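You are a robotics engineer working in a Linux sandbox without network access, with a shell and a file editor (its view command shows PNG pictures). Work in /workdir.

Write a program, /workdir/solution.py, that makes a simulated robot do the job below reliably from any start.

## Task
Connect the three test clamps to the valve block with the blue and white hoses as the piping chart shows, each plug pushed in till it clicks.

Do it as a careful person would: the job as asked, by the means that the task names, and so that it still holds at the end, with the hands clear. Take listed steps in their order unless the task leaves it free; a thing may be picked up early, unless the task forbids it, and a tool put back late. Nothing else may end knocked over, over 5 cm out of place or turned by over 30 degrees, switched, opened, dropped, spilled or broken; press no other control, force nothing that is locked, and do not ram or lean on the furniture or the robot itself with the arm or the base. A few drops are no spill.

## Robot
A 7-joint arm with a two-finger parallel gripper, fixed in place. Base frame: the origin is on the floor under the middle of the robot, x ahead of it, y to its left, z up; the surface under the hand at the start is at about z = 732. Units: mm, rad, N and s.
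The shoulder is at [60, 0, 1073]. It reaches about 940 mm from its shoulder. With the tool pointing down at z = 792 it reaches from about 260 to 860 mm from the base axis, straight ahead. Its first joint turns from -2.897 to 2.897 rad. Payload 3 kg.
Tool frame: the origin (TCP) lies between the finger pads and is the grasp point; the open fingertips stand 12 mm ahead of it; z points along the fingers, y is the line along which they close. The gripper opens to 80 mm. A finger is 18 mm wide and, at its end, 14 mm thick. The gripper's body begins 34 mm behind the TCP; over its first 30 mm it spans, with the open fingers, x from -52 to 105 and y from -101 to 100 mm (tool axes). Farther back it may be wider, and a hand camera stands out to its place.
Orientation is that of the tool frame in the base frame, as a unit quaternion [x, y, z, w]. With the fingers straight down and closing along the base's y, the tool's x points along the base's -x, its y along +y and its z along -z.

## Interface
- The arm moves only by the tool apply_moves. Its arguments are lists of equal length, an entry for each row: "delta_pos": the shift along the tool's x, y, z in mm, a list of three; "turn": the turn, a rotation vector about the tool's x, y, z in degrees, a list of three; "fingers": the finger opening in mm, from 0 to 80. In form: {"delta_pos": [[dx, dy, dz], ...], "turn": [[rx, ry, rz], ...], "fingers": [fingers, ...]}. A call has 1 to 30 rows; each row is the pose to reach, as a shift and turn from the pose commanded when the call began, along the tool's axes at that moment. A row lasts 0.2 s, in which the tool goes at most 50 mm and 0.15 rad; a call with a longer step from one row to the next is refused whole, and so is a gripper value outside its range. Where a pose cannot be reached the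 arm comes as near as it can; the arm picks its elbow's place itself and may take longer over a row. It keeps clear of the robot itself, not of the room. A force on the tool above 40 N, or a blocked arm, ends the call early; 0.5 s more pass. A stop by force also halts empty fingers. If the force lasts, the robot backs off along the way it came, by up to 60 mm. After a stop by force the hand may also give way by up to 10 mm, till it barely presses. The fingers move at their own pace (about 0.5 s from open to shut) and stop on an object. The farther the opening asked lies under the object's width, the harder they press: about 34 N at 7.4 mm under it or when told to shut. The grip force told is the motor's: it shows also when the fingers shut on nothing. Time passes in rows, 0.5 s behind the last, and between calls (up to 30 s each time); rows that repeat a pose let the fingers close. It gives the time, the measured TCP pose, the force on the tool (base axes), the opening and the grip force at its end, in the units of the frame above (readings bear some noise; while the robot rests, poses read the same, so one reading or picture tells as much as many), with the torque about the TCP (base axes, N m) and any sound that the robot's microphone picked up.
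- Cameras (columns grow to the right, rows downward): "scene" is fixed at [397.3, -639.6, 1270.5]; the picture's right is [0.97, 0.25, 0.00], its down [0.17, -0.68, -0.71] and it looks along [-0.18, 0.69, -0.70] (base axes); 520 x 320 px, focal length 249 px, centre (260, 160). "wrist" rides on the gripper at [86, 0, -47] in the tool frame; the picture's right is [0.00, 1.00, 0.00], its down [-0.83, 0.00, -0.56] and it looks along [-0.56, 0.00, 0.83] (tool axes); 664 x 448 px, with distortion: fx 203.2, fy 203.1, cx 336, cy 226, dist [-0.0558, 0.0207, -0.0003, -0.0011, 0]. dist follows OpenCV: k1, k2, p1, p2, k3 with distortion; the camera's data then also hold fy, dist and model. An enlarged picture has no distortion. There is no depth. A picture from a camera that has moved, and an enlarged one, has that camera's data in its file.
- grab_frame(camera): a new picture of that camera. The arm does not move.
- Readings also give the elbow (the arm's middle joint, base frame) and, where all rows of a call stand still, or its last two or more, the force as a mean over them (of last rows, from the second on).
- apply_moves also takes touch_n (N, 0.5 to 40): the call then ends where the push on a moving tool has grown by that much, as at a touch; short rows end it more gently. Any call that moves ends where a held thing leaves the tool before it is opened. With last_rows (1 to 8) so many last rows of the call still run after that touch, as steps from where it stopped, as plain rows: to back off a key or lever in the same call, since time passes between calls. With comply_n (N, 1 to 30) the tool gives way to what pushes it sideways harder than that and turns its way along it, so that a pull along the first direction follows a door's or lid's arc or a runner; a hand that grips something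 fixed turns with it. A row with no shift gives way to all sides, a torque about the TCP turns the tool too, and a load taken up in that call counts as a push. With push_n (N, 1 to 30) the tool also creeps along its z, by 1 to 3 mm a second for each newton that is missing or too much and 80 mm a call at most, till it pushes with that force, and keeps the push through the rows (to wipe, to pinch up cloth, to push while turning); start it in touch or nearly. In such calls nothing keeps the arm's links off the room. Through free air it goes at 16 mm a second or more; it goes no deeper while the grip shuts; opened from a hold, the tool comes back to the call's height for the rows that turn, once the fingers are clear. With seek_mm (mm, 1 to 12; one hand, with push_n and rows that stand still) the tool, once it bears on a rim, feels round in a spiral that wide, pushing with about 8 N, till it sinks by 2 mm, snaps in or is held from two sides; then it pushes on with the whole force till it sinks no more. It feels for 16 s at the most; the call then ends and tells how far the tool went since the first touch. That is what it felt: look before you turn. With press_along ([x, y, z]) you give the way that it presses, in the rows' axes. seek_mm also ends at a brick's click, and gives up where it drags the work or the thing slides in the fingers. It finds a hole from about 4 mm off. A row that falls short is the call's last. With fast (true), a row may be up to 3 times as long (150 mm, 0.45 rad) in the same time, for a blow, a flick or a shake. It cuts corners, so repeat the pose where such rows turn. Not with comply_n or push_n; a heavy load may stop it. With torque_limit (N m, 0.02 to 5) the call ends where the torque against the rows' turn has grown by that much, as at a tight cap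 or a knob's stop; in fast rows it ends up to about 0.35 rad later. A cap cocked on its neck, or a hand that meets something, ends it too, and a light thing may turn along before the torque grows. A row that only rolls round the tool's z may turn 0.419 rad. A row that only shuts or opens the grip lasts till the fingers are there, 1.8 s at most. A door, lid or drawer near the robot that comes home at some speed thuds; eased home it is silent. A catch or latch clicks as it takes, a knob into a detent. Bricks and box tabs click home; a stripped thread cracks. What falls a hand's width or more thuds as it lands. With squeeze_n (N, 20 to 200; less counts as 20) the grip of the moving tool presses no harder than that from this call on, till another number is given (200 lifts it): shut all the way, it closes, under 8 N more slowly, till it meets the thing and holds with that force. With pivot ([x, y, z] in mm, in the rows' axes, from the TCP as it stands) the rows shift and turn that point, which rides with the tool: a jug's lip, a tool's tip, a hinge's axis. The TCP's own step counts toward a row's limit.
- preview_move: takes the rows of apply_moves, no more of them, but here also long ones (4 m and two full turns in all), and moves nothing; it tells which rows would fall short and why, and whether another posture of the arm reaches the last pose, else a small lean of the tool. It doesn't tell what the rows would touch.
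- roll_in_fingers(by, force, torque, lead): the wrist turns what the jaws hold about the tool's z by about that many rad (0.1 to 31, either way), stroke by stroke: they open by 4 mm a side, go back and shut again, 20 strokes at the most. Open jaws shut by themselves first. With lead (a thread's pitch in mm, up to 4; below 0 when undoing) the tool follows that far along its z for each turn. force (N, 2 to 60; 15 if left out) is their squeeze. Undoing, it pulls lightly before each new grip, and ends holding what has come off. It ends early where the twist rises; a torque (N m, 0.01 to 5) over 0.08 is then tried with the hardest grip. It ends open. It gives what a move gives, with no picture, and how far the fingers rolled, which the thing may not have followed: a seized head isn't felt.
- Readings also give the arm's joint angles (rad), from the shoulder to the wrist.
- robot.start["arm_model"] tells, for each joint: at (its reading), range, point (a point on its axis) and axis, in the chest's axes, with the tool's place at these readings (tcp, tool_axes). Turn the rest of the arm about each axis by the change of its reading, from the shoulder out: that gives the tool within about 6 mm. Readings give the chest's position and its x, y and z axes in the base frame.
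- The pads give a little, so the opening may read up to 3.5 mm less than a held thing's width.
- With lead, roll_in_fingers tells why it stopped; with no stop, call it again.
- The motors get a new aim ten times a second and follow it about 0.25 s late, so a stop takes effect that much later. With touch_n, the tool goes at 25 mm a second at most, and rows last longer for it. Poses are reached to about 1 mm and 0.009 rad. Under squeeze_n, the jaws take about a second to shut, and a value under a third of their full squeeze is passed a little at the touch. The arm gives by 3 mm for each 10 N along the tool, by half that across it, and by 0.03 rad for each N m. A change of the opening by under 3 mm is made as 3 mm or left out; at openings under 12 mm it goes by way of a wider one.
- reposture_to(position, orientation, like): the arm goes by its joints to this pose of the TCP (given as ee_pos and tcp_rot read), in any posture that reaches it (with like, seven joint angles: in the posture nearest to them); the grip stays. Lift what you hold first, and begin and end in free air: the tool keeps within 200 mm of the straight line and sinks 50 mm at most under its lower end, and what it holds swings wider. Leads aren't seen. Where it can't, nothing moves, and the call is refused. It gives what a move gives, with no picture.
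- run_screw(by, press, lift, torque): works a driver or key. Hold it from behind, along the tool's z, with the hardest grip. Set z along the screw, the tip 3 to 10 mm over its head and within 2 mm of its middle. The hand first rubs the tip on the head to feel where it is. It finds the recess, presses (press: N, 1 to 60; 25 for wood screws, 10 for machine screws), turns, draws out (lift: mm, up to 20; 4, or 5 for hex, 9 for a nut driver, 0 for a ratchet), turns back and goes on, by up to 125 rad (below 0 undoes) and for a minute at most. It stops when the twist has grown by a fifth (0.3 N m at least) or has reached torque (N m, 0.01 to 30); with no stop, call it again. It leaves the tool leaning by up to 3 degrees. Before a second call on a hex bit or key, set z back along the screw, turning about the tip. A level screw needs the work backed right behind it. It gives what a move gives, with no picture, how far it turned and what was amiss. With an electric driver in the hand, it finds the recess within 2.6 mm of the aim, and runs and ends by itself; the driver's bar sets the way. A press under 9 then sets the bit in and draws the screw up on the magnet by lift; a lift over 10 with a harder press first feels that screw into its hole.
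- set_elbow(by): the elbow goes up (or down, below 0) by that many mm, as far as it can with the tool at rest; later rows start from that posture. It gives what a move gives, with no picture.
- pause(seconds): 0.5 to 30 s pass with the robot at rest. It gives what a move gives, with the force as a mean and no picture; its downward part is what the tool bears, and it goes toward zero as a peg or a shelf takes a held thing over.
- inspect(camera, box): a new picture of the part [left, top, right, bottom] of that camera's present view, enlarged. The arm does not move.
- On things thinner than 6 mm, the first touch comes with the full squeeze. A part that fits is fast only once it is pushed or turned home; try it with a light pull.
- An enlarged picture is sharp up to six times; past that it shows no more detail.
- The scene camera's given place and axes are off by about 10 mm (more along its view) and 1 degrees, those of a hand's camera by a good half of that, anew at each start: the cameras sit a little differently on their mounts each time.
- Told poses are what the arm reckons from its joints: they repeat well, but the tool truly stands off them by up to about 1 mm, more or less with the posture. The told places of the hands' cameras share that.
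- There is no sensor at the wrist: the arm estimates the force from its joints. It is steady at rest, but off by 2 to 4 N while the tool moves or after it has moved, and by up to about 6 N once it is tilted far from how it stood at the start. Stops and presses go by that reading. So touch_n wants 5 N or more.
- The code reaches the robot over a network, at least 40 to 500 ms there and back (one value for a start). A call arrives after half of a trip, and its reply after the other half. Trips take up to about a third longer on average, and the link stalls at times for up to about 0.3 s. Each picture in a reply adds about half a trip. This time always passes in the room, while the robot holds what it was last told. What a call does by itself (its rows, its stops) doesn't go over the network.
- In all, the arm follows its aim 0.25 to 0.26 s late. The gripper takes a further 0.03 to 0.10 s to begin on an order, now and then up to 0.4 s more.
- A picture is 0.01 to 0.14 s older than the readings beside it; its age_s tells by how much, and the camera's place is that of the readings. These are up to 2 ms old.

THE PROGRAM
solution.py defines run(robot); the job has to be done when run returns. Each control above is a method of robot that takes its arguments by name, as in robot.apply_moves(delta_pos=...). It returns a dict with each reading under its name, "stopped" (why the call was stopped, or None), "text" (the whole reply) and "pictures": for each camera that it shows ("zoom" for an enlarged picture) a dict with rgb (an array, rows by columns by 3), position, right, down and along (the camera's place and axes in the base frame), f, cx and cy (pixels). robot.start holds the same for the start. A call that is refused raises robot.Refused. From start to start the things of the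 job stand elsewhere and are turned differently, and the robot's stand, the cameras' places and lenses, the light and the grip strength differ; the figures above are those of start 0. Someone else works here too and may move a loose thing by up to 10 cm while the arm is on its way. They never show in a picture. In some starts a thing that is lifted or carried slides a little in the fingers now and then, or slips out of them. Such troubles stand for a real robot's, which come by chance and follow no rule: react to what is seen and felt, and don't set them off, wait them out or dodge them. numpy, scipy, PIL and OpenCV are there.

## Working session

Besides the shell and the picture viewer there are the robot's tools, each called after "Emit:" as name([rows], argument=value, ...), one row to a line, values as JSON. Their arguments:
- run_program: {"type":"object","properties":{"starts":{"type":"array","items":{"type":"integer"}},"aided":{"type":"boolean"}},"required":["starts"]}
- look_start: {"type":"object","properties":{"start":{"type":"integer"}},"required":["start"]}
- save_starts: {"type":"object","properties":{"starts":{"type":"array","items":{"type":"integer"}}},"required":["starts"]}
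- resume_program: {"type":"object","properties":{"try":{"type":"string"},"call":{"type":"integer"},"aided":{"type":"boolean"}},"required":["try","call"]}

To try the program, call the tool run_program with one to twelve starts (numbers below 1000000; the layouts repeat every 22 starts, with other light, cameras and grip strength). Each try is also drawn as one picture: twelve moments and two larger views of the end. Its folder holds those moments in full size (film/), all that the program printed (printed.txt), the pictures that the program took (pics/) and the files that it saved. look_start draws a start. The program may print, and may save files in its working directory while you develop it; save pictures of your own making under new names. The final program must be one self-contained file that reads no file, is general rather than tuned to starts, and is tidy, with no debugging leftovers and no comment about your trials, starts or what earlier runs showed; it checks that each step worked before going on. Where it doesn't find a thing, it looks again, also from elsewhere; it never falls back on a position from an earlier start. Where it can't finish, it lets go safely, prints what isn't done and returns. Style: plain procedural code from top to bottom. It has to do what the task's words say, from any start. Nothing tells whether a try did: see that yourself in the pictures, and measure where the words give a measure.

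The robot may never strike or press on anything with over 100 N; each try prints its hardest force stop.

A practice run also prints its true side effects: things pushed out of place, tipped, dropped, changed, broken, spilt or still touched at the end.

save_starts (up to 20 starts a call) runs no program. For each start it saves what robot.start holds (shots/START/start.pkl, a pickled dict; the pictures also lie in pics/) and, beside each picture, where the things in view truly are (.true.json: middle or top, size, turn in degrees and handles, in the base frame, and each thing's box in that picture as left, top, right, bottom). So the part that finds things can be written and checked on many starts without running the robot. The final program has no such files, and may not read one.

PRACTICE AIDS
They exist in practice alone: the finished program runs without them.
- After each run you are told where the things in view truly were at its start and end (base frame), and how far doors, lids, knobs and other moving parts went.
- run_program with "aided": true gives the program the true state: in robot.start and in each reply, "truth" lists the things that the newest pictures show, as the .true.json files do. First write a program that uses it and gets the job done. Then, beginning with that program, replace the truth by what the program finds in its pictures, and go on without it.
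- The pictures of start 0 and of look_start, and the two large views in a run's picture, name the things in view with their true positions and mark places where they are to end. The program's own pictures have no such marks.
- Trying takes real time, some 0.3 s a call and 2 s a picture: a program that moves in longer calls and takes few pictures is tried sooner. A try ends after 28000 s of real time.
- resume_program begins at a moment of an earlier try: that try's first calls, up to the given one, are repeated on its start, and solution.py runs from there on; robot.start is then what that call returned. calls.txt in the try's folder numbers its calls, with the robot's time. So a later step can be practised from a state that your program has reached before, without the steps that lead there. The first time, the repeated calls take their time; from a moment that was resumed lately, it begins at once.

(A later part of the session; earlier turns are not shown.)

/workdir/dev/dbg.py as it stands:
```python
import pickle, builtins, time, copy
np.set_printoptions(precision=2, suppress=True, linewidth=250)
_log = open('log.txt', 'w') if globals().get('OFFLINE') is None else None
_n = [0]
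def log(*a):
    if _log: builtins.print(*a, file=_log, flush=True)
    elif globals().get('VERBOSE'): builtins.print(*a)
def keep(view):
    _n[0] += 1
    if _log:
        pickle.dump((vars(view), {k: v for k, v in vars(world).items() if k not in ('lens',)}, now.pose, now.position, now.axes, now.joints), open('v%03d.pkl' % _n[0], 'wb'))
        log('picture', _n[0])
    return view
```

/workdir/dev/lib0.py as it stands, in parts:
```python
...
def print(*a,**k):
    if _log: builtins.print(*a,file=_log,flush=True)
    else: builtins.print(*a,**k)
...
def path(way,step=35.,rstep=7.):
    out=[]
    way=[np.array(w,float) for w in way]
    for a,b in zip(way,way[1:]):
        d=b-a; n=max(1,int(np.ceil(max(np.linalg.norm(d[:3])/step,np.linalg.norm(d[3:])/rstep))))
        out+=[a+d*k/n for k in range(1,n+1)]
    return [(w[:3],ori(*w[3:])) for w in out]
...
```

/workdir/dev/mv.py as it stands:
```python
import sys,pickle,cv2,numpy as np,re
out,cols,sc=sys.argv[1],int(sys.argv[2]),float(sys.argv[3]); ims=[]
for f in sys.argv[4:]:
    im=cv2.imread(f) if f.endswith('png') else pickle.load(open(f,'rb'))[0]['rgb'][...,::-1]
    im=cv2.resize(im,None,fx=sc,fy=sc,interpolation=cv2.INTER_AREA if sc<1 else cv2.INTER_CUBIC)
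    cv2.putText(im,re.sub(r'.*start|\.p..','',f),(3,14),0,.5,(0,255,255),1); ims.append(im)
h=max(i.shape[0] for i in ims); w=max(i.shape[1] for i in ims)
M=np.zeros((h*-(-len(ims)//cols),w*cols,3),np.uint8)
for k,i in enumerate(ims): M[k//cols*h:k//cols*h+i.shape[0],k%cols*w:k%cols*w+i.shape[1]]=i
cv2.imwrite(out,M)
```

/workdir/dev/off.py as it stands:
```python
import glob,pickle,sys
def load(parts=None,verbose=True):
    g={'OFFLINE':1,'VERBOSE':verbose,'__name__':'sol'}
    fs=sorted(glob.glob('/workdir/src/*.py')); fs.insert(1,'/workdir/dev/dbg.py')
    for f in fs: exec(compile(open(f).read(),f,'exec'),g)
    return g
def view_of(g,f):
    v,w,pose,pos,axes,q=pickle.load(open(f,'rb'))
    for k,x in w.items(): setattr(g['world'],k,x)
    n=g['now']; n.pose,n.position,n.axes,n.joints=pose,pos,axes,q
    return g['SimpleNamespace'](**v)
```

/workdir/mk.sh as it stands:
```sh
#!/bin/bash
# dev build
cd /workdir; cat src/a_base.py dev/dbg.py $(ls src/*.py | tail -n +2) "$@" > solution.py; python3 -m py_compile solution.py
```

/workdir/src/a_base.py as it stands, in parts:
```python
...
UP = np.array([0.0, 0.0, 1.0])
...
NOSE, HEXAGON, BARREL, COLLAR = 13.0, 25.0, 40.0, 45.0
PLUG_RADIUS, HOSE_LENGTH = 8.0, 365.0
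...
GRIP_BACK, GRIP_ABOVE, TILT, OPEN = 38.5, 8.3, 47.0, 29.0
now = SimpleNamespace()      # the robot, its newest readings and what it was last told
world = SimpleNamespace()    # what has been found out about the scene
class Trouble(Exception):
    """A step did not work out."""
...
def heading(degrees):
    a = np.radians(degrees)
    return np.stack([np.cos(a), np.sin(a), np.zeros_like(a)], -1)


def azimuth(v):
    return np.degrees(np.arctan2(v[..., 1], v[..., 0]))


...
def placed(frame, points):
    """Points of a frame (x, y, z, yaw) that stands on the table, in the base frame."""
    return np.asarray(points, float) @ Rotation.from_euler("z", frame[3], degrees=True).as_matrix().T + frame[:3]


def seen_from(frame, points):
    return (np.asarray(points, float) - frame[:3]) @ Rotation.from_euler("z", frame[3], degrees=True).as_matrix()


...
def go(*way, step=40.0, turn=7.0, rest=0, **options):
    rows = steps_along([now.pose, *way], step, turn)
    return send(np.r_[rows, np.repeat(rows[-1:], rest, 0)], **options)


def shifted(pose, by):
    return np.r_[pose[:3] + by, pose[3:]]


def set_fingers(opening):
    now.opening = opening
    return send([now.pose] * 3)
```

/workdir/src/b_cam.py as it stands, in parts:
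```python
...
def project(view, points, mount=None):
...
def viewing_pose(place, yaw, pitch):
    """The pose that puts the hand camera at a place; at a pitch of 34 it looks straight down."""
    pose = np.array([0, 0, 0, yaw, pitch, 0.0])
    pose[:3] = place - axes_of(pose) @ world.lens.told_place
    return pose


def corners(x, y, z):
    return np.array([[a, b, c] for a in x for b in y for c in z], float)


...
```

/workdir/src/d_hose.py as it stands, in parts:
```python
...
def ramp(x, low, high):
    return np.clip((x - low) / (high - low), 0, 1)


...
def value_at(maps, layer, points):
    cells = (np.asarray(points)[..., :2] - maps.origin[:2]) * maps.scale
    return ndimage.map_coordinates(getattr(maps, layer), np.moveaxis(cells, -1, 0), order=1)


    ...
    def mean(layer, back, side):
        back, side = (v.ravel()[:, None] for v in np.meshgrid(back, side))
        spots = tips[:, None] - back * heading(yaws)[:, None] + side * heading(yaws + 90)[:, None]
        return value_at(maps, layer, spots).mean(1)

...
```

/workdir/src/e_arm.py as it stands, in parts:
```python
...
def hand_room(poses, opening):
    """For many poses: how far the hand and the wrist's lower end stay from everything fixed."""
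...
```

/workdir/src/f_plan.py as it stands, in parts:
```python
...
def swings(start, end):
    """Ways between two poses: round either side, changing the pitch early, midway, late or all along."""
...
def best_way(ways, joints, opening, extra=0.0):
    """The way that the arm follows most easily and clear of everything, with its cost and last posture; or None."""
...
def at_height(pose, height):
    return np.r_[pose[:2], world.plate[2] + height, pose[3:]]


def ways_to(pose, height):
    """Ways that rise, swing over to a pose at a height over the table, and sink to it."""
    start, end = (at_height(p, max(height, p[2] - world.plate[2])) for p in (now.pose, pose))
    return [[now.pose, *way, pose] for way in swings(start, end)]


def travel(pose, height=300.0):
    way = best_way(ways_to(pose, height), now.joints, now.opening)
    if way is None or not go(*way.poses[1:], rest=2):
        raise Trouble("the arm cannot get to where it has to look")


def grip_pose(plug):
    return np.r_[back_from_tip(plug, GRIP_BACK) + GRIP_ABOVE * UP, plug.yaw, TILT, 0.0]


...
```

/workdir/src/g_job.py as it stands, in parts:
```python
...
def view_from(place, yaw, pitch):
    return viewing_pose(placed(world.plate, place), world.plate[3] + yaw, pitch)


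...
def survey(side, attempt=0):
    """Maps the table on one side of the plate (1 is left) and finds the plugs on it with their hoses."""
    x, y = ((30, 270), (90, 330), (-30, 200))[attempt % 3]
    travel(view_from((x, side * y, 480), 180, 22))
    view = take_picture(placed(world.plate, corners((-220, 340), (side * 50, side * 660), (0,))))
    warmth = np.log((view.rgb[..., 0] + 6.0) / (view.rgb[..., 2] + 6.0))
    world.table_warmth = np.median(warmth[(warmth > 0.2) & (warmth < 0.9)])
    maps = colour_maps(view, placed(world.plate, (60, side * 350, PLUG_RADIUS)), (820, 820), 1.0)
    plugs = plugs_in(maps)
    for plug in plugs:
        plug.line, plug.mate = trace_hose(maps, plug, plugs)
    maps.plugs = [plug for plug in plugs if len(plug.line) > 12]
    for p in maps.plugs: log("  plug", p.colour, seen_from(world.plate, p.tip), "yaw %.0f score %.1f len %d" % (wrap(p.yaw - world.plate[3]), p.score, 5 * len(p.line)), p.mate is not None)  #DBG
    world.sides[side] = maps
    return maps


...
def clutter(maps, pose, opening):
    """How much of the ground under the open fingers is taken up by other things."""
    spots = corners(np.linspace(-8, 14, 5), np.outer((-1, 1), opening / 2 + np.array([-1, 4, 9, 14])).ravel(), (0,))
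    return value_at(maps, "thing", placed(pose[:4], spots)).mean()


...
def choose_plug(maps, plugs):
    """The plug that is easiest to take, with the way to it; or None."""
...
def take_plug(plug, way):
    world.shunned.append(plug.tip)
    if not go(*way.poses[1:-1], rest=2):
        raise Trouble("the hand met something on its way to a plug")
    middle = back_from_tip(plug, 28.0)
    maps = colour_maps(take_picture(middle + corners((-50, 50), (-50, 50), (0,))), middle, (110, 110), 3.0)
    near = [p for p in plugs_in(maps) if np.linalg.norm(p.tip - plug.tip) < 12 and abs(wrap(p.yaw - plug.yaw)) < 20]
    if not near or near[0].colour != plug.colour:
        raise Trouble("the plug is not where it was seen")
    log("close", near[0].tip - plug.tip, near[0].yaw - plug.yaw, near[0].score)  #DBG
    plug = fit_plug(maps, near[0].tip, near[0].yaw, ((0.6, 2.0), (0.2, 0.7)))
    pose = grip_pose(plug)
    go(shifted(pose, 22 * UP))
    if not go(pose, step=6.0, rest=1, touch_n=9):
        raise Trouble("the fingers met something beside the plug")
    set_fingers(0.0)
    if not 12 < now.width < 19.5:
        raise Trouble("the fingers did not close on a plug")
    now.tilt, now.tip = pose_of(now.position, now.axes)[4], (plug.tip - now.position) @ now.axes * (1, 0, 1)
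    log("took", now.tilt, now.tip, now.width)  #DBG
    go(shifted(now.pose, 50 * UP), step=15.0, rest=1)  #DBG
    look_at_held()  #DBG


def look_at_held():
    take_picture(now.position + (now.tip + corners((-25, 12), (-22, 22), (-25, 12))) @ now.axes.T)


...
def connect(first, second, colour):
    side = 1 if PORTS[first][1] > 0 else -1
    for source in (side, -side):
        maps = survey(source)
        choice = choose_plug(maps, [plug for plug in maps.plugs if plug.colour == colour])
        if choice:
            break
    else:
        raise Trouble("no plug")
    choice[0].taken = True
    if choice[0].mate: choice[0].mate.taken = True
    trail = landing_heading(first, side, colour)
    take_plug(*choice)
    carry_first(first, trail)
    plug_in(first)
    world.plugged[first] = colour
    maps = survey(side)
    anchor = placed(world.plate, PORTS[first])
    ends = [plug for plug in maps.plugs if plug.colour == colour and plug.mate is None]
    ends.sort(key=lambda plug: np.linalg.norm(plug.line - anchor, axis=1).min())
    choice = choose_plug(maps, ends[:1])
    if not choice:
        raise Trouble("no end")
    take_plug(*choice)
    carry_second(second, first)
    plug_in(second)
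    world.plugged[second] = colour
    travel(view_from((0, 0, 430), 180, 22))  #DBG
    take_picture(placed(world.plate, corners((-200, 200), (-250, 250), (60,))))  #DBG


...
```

View /workdir/v/a.png

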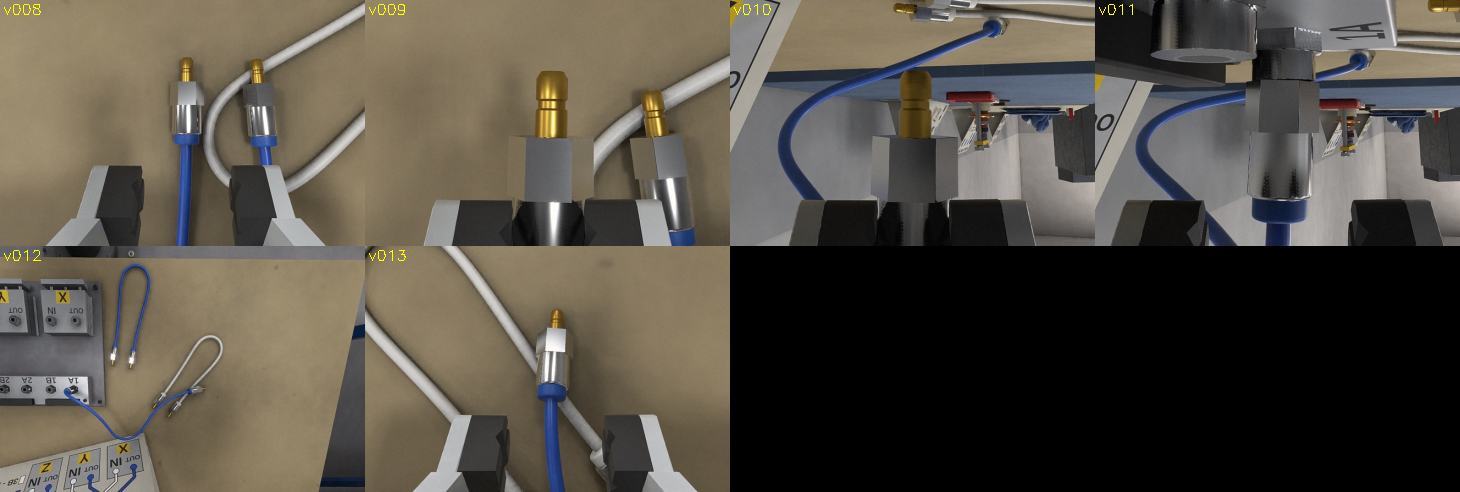

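```bash
cd /workdir; python3 - <<'E'
s=open('src/f_plan.py').read()
a=s.index("def travel("); b=s.index("def grip_pose")
s=s[:a]+'''def look_down_from(x, y, height):
    """Brings the camera over a spot of the plate's frame, or as near to that as the arm reaches."""
    spot = placed(world.plate, (x, y, height))
    for back in (0.0, 50.0, 100.0, 150.0, 200.0):
        pose = viewing_pose(spot - back * heading(azimuth(spot)), world.plate[3] + 180, 22 - back / 8)
        way = best_way(ways_to(pose, 300.0), now.joints, now.opening)
        if way is not None and way.joints[3] > 0.8 and go(*way.poses[1:], rest=2):
            return
    raise Trouble("the arm cannot get to where it has to look")


'''+s[b:]
open('src/f_plan.py','w').write(s)

s=open('src/g_job.py').read()
s=s.replace('''    travel(view_from((x, side * y, 480), 180, 22))
''','''    look_down_from(x, side * y, 480)
''')
s=s.replace("travel(view_from((0, 0, 430), 180, 22))","look_down_from(0, 0, 430)")
s=s.replace('''    if not go(pose, step=6.0, rest=1, touch_n=9):
        raise''','''    if not go(pose, step=6.0, rest=1, touch_n=12) and now.position[2] > pose[2] + 8:
        raise''')
s=s.replace('''def look_at_held():''','''def free_spots(maps, side, half):
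    """Places on one side of the plate, and how much of a square round each is not bare table."""
    spots = placed(world.plate, corners(np.arange(-120, 221, 15), side * np.arange(260, 561, 15), (PLUG_RADIUS,)))
    maps.busy = cv2.blur(np.maximum(maps.thing, ~maps.shown), (int(2 * half * maps.scale),) * 2)
    return spots, value_at(maps, "busy", spots)


def move_aside(maps, side, plug):
    """Pinches a hose from above and lays it down where there is room round its plugs."""
    line = plug.line
    poses = np.array([np.r_[line[k, :2], world.plate[2] + 13.0, azimuth(line[k + 1] - line[k - 1]) + turn, 0, 0]
                      for k in range(4, len(line) - 4) for turn in (0, 180)])
    costs = np.array([10 * clutter(maps, pose, OPEN) for pose in poses]) + np.abs(np.linspace(-2, 2, len(poses)))
    costs += 20 * ramp(hand_room(poses, OPEN), 4, 2)
    spots, busy = free_spots(maps, side, 55)
    goal = spots[np.argmin(busy + np.linalg.norm(spots - placed(world.plate, (70, side * 370, 0)), axis=1) / 1500)]
    for k in np.argsort(costs)[:8]:
        way = best_way([way + [poses[k]] for way in ways_to(shifted(poses[k], 30 * UP), 300.0)], now.joints, OPEN)
        if way is not None:
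            break
    else:
        raise Trouble("a hose cannot be reached")
    log("aside", seen_from(world.plate, poses[k, :3]), poses[k, 3] - world.plate[3], costs[k], "to", seen_from(world.plate, goal))  #DBG
    go(*way.poses[1:-1], rest=1)
    go(way.poses[-1], step=6.0, rest=1, touch_n=7)
    set_fingers(0.0)
    if now.width < 2:
        raise Trouble("the fingers did not close on a hose")
    hanging = 5.0 * max(k // 2 + 4, len(line) - k // 2 - 4) + COLLAR
    ways, back = [], heading(world.plate[3] + 180)
    for yaw in world.plate[3] + np.array([90.0, 270.0]):
        touch = np.r_[goal + (hanging - 10) * UP, yaw, 0, 0]
        down = at_height(shifted(touch, 0.8 * hanging * back), 22.0)
        ways += [[now.pose, *way, touch, down] for way in swings(at_height(now.pose, hanging + 70), at_height(touch, hanging + 70))]
    way = best_way(ways, now.joints, now.width)
    if way is None or not go(*way.poses[1:], step=25.0, rest=1):
        raise Trouble("the hose could not be moved aside")
    set_fingers(OPEN)
    go(shifted(now.pose, 60 * UP))


def look_at_held():''')
a=s.index("    for source in (side, -side):"); b=s.index("    choice[0].taken")
s=s[:a]+'''    for source in (side, -side):
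        maps = survey(source)
        plugs = [plug for plug in maps.plugs if plug.colour == colour]
        choice = choose_plug(maps, plugs)
        if plugs and not choice:
            move_aside(maps, source, plugs[0])
            maps = survey(source)
            choice = choose_plug(maps, [plug for plug in maps.plugs if plug.colour == colour])
        if choice:
            break
    else:
        raise Trouble("no plug")
'''+s[b:]
open('src/g_job.py','w').write(s)
E
./mk.sh
```

```text
(no output)
```

Emit:
run_program(starts=[0,8,1])

```text
start 0: the program ran to its end; ended at 193 s after 91 calls; force stops 0; side effects: none; picture: runs/017_start0/film.png
truly, at the start (base frame, mm): blue test hose middle [443.0, 248.0, 724.0]; blue hose plug middle [557.0, 248.0, 728.0], turned 170.0 degrees; blue hose plug middle [549.0, 207.0, 728.0], turned 170.0 degrees; blue test hose middle [443.0, 411.0, 725.0]; blue hose plug middle [542.0, 467.0, 728.0], turned -162.0 degrees; blue hose plug middle [554.0, 429.0, 729.0], turned -62.0 degrees; blue test hose middle [706.0, -250.0, 729.0]; blue hose plug middle [807.0, -201.0, 728.0], turned 162.0 degrees; blue hose plug middle [793.0, -241.0, 728.0], turned 156.0 degrees; white test hose middle [575.0, 394.0, 724.0]; white hose plug middle [677.0, 344.0, 728.0], turned 144.0 degrees; white hose plug middle [652.0, 310.0, 728.0], turned 144.0 degrees; white test hose middle [579.0, -260.0, 724.0]; white hose plug middle [688.0, -227.0, 728.0], turned -172.0 degrees; white hose plug middle [692.0, -268.0, 728.0], turned -176.0 degrees; white test hose middle [641.0, -385.0, 724.0]
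truly, at the end (base frame, mm): blue test hose middle [443.0, 248.0, 724.0]; blue hose plug middle [557.0, 248.0, 728.0], turned 170.0 degrees; blue hose plug middle [549.0, 207.0, 728.0], turned 170.0 degrees; blue test hose middle [583.0, 47.0, 866.0]; blue hose plug middle [622.0, 124.0, 783.0], turned -116.0 degrees; blue hose plug middle [488.0, 24.0, 794.0], turned -149.0 degrees; blue test hose middle [706.0, -250.0, 729.0]; blue hose plug middle [807.0, -201.0, 728.0], turned 162.0 degrees; blue hose plug middle [793.0, -241.0, 728.0], turned 156.0 degrees; white test hose middle [683.0, 192.0, 790.0]; white hose plug middle [622.0, 76.0, 783.0], turned -104.0 degrees; white hose plug middle [647.0, 352.0, 730.0], turned 102.0 degrees; white test hose middle [579.0, -260.0, 724.0]; white hose plug middle [688.0, -227.0, 728.0], turned -172.0 degrees; white hose plug middle [692.0, -268.0, 728.0], turned -176.0 degrees; white test hose middle [641.0, -385.0, 724.0]
1B Y IN no end

start 8: the program ran to its end; ended at 52 s after 22 calls; force stops 0; side effects: blue line a is still touched; picture: runs/017_start8/film.png
truly, at the start (base frame, mm): blue test hose middle [584.0, 231.0, 724.0]; blue hose plug middle [696.0, 247.0, 728.0], turned 177.0 degrees; blue hose plug middle [694.0, 205.0, 728.0], turned 177.0 degrees; blue test hose middle [626.0, 410.0, 724.0]; blue hose plug middle [734.0, 442.0, 728.0], turned -174.0 degrees; blue hose plug middle [739.0, 401.0, 728.0], turned -174.0 degrees; blue test hose middle [611.0, -312.0, 726.0]; blue hose plug middle [720.0, -288.0, 728.0], turned 2.0 degrees; blue hose plug middle [725.0, -329.0, 728.0], turned -179.0 degrees; white test hose middle [564.0, 318.0, 724.0]; white hose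 plug middle [676.0, 345.0, 728.0], turned -175.0 degrees; white hose plug middle [674.0, 308.0, 728.0], turned -177.0 degrees; white test hose middle [622.0, -259.0, 726.0]; white hose plug middle [721.0, -202.0, 728.0], turned -161.0 degrees; white hose plug middle [734.0, -242.0, 728.0], turned -157.0 degrees; white test hose middle [713.0, -456.0, 724.0]
truly, at the end (base frame, mm): blue test hose middle [584.0, 231.0, 724.0]; blue hose plug middle [696.0, 247.0, 728.0], turned 177.0 degrees; blue hose plug middle [694.0, 205.0, 728.0], turned 177.0 degrees; blue test hose middle [628.0, 410.0, 738.0]; blue hose plug middle [734.0, 442.0, 777.0], turned -177.0 degrees; blue hose plug middle [739.0, 401.0, 728.0], turned -167.0 degrees; blue test hose middle [611.0, -312.0, 726.0]; white test hose middle [564.0, 318.0, 724.0]; white hose plug middle [676.0, 345.0, 728.0], turned -175.0 degrees; white hose plug middle [674.0, 308.0, 728.0], turned -177.0 degrees; white test hose middle [622.0, -259.0, 726.0]; white test hose middle [713.0, -456.0, 724.0]; piping chart middle [898.0, 123.0, 853.0], turned -80.0 degrees
1A Y OUT there is no way to port 1A

start 1: the program ran to its end; ended at 46 s after 22 calls; force stops 0; side effects: blue line a is still touched; picture: runs/017_start1/film.png
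truly, at the start (base frame, mm): blue test hose middle [533.0, 273.0, 724.0]; blue hose plug middle [629.0, 323.0, 728.0], turned -152.0 degrees; blue hose plug middle [649.0, 286.0, 728.0], turned -153.0 degrees; blue test hose middle [666.0, 507.0, 724.0]; blue hose plug middle [779.0, 498.0, 728.0], turned 165.0 degrees; blue hose plug middle [768.0, 458.0, 728.0], turned 165.0 degrees; blue test hose middle [686.0, -237.0, 724.0]; blue hose plug middle [797.0, -261.0, 728.0], turned 157.0 degrees; blue hose plug middle [780.0, -300.0, 728.0], turned 157.0 degrees; white test hose middle [692.0, 374.0, 724.0]; white hose plug middle [805.0, 364.0, 728.0], turned 164.0 degrees; white hose plug middle [793.0, 323.0, 728.0], turned 164.0 degrees; white test hose middle [600.0, -161.0, 724.0]; white hose plug middle [717.0, -153.0, 728.0], turned 158.0 degrees; white hose plug middle [701.0, -192.0, 728.0], turned 156.0 degrees; white test hose middle [618.0, -323.0, 724.0]
truly, at the end (base frame, mm): blue test hose middle [535.0, 275.0, 739.0]; blue hose plug middle [630.0, 323.0, 778.0], turned -154.0 degrees; blue hose plug middle [649.0, 286.0, 728.0], turned -144.0 degrees; blue test hose middle [666.0, 507.0, 724.0]; blue hose plug middle [779.0, 498.0, 728.0], turned 165.0 degrees; blue hose plug middle [768.0, 458.0, 728.0], turned 165.0 degrees; blue test hose middle [686.0, -237.0, 724.0]; white test hose middle [692.0, 374.0, 724.0]; white hose plug middle [805.0, 364.0, 728.0], turned 164.0 degrees; white hose plug middle [793.0, 323.0, 728.0], turned 164.0 degrees; white test hose middle [600.0, -161.0, 724.0]; white hose plug middle [717.0, -153.0, 728.0], turned 158.0 degrees; white hose plug middle [701.0, -192.0, 728.0], turned 156.0 degrees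; white test hose middle [618.0, -323.0, 724.0]; white hose plug middle [728.0, -354.0, 728.0], turned 153.0 degrees; white hose plug middle [709.0, -392.0, 728.0], turned 153.0 degrees
1A Y OUT there is no way to port 1A
```

```bash
cd /workdir; grep -v '^send' runs/017_start0/log.txt | cut -c1-200 | tail -n +38;  for k in 8 1; do tail -3 runs/017_start$k/log.txt | cut -c1-450; done; cd runs/017_start0; python3 ../../dev/mv.py ../../v/a.png 4 0.6 v01[4-9].pkl v02*.pkl
```

```text
depth 11.207154810151614 
depth 14.844428057787127 snap
picture 11
way 1 of 8 cost 3.0 step 0.27 margin 0.69 ends [ 0.06  0.65  0.53  1.03 -0.12  1.87  0.53]
picture 12
  plug white [116.73 296.96   8.  ] yaw -37 score 3.0 len 370 True
  plug white [137.9  331.86   8.  ] yaw -39 score 2.7 len 370 True
  plug blue [ 81.84 412.61   8.  ] yaw 105 score 2.3 len 385 False
  plug blue [ 24.47 244.18   8.  ] yaw -10 score 2.3 len 365 True
  plug blue [ 16.59 203.19   8.  ] yaw -10 score 2.1 len 365 True
  rate [ 81.84 412.61   8.  ] room 5.5 clutter 0.10 covered 0.13 0
way 0 of 8 cost 1.7 step 0.11 margin 0.68 ends [0.07 1.05 0.46 1.55 0.72 0.68 1.02]
picture 13
close [ 1.2  0.2 -0. ] -4.0 3.0061407
took 46.79415992508419 [15.87 -0.   37.98] 14.4
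picture 14
yaws Y OUT [(np.float64(255.0), np.float64(8.3)), (np.float64(225.0), np.float64(9.2)), (np.float64(240.0), np.float64(8.3)), (np.float64(290.0), np.float64(10.8))]
way 0 of 32 cost 5.4 step 0.26 margin 0.37 ends [ 0.11  0.18 -0.29  2.56  1.27  0.85 -2.58]
picture 15
depth -1.5428572030240915
press [486.5  12.4 817.2] [-1.44 -2.05  8.08] s: [0.086, 0.295, -0.264, 2.512, 1.323, 0.89, -2.655] | elbow: [228.9, -7.3, 1352.0] | joints allow a turn about the tool's z of: [4.712, -0.873] | the to
depth 5.356406290366657 moved [1.59 2.71 1.28]
depth 8.166164103879225 
depth 13.205318499191037 snap
picture 16
way 1 of 8 cost 2.6 step 0.20 margin 0.43 ends [-0.17  0.28  0.19  1.65 -0.04  1.6   0.03]
picture 17
===== 1B Y IN white
way 0 of 8 cost 0.7 step 0.10 margin 0.93 ends [ 0.19  0.62  0.32  1.03 -0.01  1.86  0.48]
picture 18
  plug white [134.75 327.9    8.  ] yaw -41 score 2.9 len 370 True
  plug white [116.57 296.52   8.  ] yaw -38 score 2.9 len 375 True
  plug blue [ 24.49 244.12   8.  ] yaw -10 score 2.3 len 365 True
  plug blue [-119.95  -27.79    8.  ] yaw -139 score 1.8 len 225 False
  plug blue [ 17.22 203.38   8.  ] yaw -9 score 1.7 len 365 True
  rate [134.75 327.9    8.  ] room 5.5 clutter 0.00 covered 0.00 0
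  rate [116.57 296.52   8.  ] room 5.5 clutter 0.03 covered 0.00 0
way 3 of 8 cost 2.4 step 0.12 margin 0.71 ends [ 0.46  1.01  0.29  1.5  -1.39  1.05 -0.81]
landing [ 65.  70.  75.  80.  85.  90.  95. 100. 105. 110.] [2.15 2.12 2.08 1.65 0.12 0.07 0.32 0.52 0.52 1.2 ]
picture 19
close [ 1.27  1.03 -0.  ] 3.0 3.2645838
took 47.12805646702423 [19.51  0.   34.73] 14.4
picture 20
yaws 1B [(np.float64(255.0), np.float64(9.1)), (np.float64(240.0), np.float64(9.8)), (np.float64(300.0), np.float64(9.8)), (np.float64(315.0), np.float64(9.8))]
way 0 of 32 cost 3.5 step 0.15 margin 0.81 ends [-0.54  0.51  0.54  2.19  0.99  0.58 -2.25]
picture 21
depth 2.5553132758843873
press [620.5  66.2 804. ] [-0.61  0.54  7.29] -0.555, 0.613, 0.557, 2.159, 0.986, 0.536, -2.313] | elbow: [286.1, -89.0, 1291.0] | joints allow a turn about the tool's z of: [4.538, -2.793] | the tool
depth 7.987440365543172 moved [ 0.54 -1.05 -1.09]
depth 13.430620988103612 snap
picture 22
way 1 of 8 cost 3.0 step 0.24 margin 0.79 ends [ 0.03  0.67  0.6   1.03 -0.16  1.87  0.55]
picture 23
  plug white [ 87.59 372.51   8.  ] yaw 108 score 2.7 len 395 False
  plug blue [ 24.53 244.4    8.  ] yaw -10 score 2.2 len 365 True
  plug blue [-129.58  -14.77    8.  ] yaw 161 score 2.2 len 335 False
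  plug blue [ 16.87 203.29   8.  ] yaw -10 score 2.1 len 365 True
  rate [ 87.59 372.51   8.  ] room -11.6 clutter 0.00 covered 0.00 0
picture 9
yaws 1A [(np.float64(255.0), np.float64(8.6)), (np.float64(240.0), np.float64(9.4)), (np.float64(300.0), np.float64(9.4)), (np.float64(315.0), np.float64(9.4))]
no way miss 0.08707405331384013 []
picture 9
yaws 1A [(np.float64(245.0), np.float64(9.4)), (np.float64(230.0), np.float64(9.8)), (np.float64(300.0), np.float64(9.4)), (np.float64(315.0), np.float64(9.4))]
no way miss 0.37206291164572236 []
```

View /workdir/v/a.png

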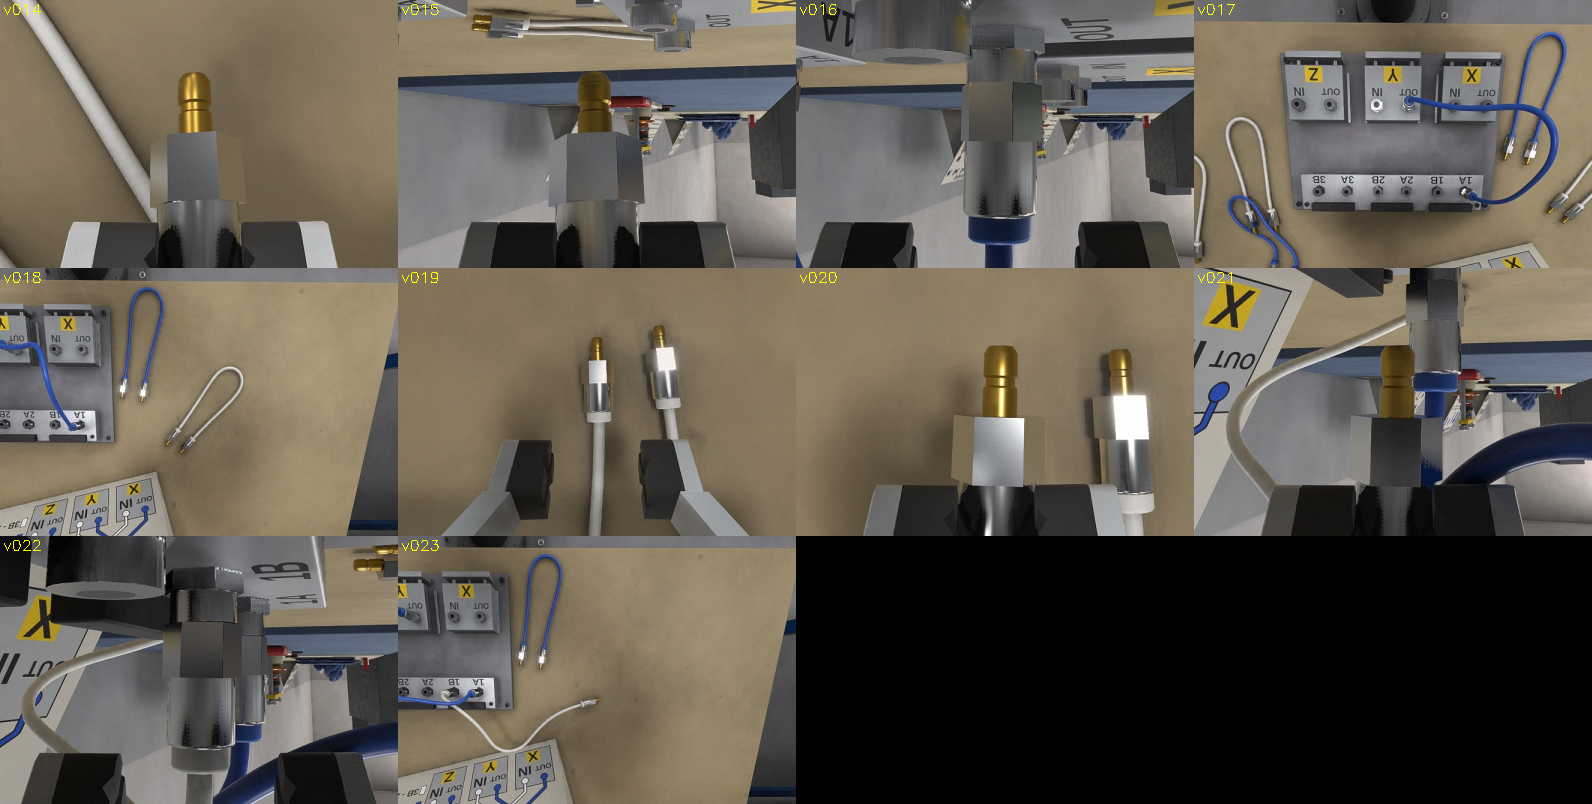

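```bash
cd /workdir; cat > src/d_tip.py <<'E'


def plug_axes():
    """In the tool's axes: the way a held plug points, its side, and the way from it to the hand camera."""
    s, c = np.sin(np.radians(now.tilt)), np.cos(np.radians(now.tilt))
    return np.array([[s, 0, c], [0, 1, 0], [c, 0, -s]])


def tip_in(view, guess):
    """The held plug's tip in the tool's axes, from the outline of its brass nose, and how clear that outline is."""
    rgb = cv2.GaussianBlur(view.rgb.astype(np.float32), (0, 0), 1.0)
    brass = ramp(np.log((rgb[..., 0] + 8) / (rgb[..., 2] + 8)) - world.table_warmth, 0.1, 0.9)
    outline = [((-back, side * 3.3), (0, side)) for back in (2.5, 3.5, 4.5, 5.5, 8.5, 9.5, 10.5, 11.5) for side in (-1, 1)]
    outline += [((0, side), (1, 0)) for side in np.linspace(-1.8, 1.8, 8)]
    edge, normal = np.moveaxis(np.array(outline) @ plug_axes()[:2], 1, 0)

    def contrast(tips, gap):
        pixels = [project(view, now.position + (tips[:, None] + edge + way * gap * normal) @ now.axes.T) - 0.5 for way in (-1, 1)]
        inner, outer = (ndimage.map_coordinates(brass, [p[..., 1], p[..., 0]], order=1) for p in pixels)
        return (inner - outer).mean(1)

    tip = guess
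    for reach, counts, gap in (((16, 4, 0), (33, 9, 1), 1.2), ((1.5, 1, 12), (11, 9, 13), 0.5), ((0.4, 0.3, 2), (9, 7, 17), 0.3)):
        tips = tip + corners(*[np.linspace(-r, r, n) for r, n in zip(reach, counts)]) @ plug_axes()
        tip = tips[contrast(tips, gap).argmax()]
    return tip, contrast(tip[None], 0.8)[0]
E
cat > dev/t9.py <<'E'
import sys; sys.path.insert(0,'dev')
from off import *
g=load(); globals().update(g)
ims=[]
for f in sys.argv[1:]:
    v=view_of(g,f); now.tilt=47.; A=plug_axes(); nom=np.array([38.5,0,-8.3])@A
    tip,c=tip_in(v,nom); print(f,(tip-nom)@A.T,round(c,2))
    P=project(v,now.position+(tip+np.array([[0,-3.3,0],[0,3.3,0],[-13,3.3,0],[-13,-3.3,0]])@A)@now.axes.T)
    im=np.ascontiguousarray(v.rgb[...,::-1]); 
    w=ramp(np.log((v.rgb[...,0]+8.)/(v.rgb[...,2]+8.))-world.table_warmth,.1,.9); w=np.dstack([w*255]*3).astype(np.uint8)
    cv2.polylines(im,[np.round((P-.5)*16).astype(np.int32)],True,(0,0,255),1,shift=4)
    x,y=P.mean(0).astype(int); ims.append(np.vstack([cv2.getRectSubPix(i,(140,180),(float(x),float(y))) for i in (im,w)]))
cv2.imwrite('v/a.png',np.hstack(ims))
E
python3 dev/t9.py runs/016_start0/v0{09,10}.pkl runs/017_start0/v0{09,10,14,15,20,21}.pkl runs/017_start{1,8}/v009.pkl; grep took runs/017_start{0,1,8}/log.txt
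```

```text
runs/016_start0/v009.pkl [-0.3  0.  -6.5] 0.87
runs/016_start0/v010.pkl [  0.     0.05 -10.  ] 0.84
runs/017_start0/v009.pkl [-1.   0.4 -5. ] 0.85
runs/017_start0/v010.pkl [ -0.7   0.5 -10. ] 0.83
runs/017_start0/v014.pkl [  0.8   -1.1  -12.25] 0.87
runs/017_start0/v015.pkl [  1.5   -1.25 -14.  ] 0.74
runs/017_start0/v020.pkl [-0.4   0.25 -2.75] 0.87
runs/017_start0/v021.pkl [  0.6   0.4 -10. ] 0.81
runs/017_start1/v009.pkl [-0.5   0.25 -3.75] 0.83
runs/017_start8/v009.pkl [-0.7  -0.15 -5.  ] 0.87
runs/017_start0/log.txt:took 47.148005539360796 [17.22  0.   35.37] 14.0
runs/017_start0/log.txt:took 46.79415992508419 [15.87 -0.   37.98] 14.4
runs/017_start0/log.txt:took 47.12805646702423 [19.51  0.   34.73] 14.4
runs/017_start1/log.txt:took 47.00267116675497 [19.59  0.   34.13] 14.4
runs/017_start8/log.txt:took 47.06703897062525 [19.83 -0.   33.87] 14.4
```

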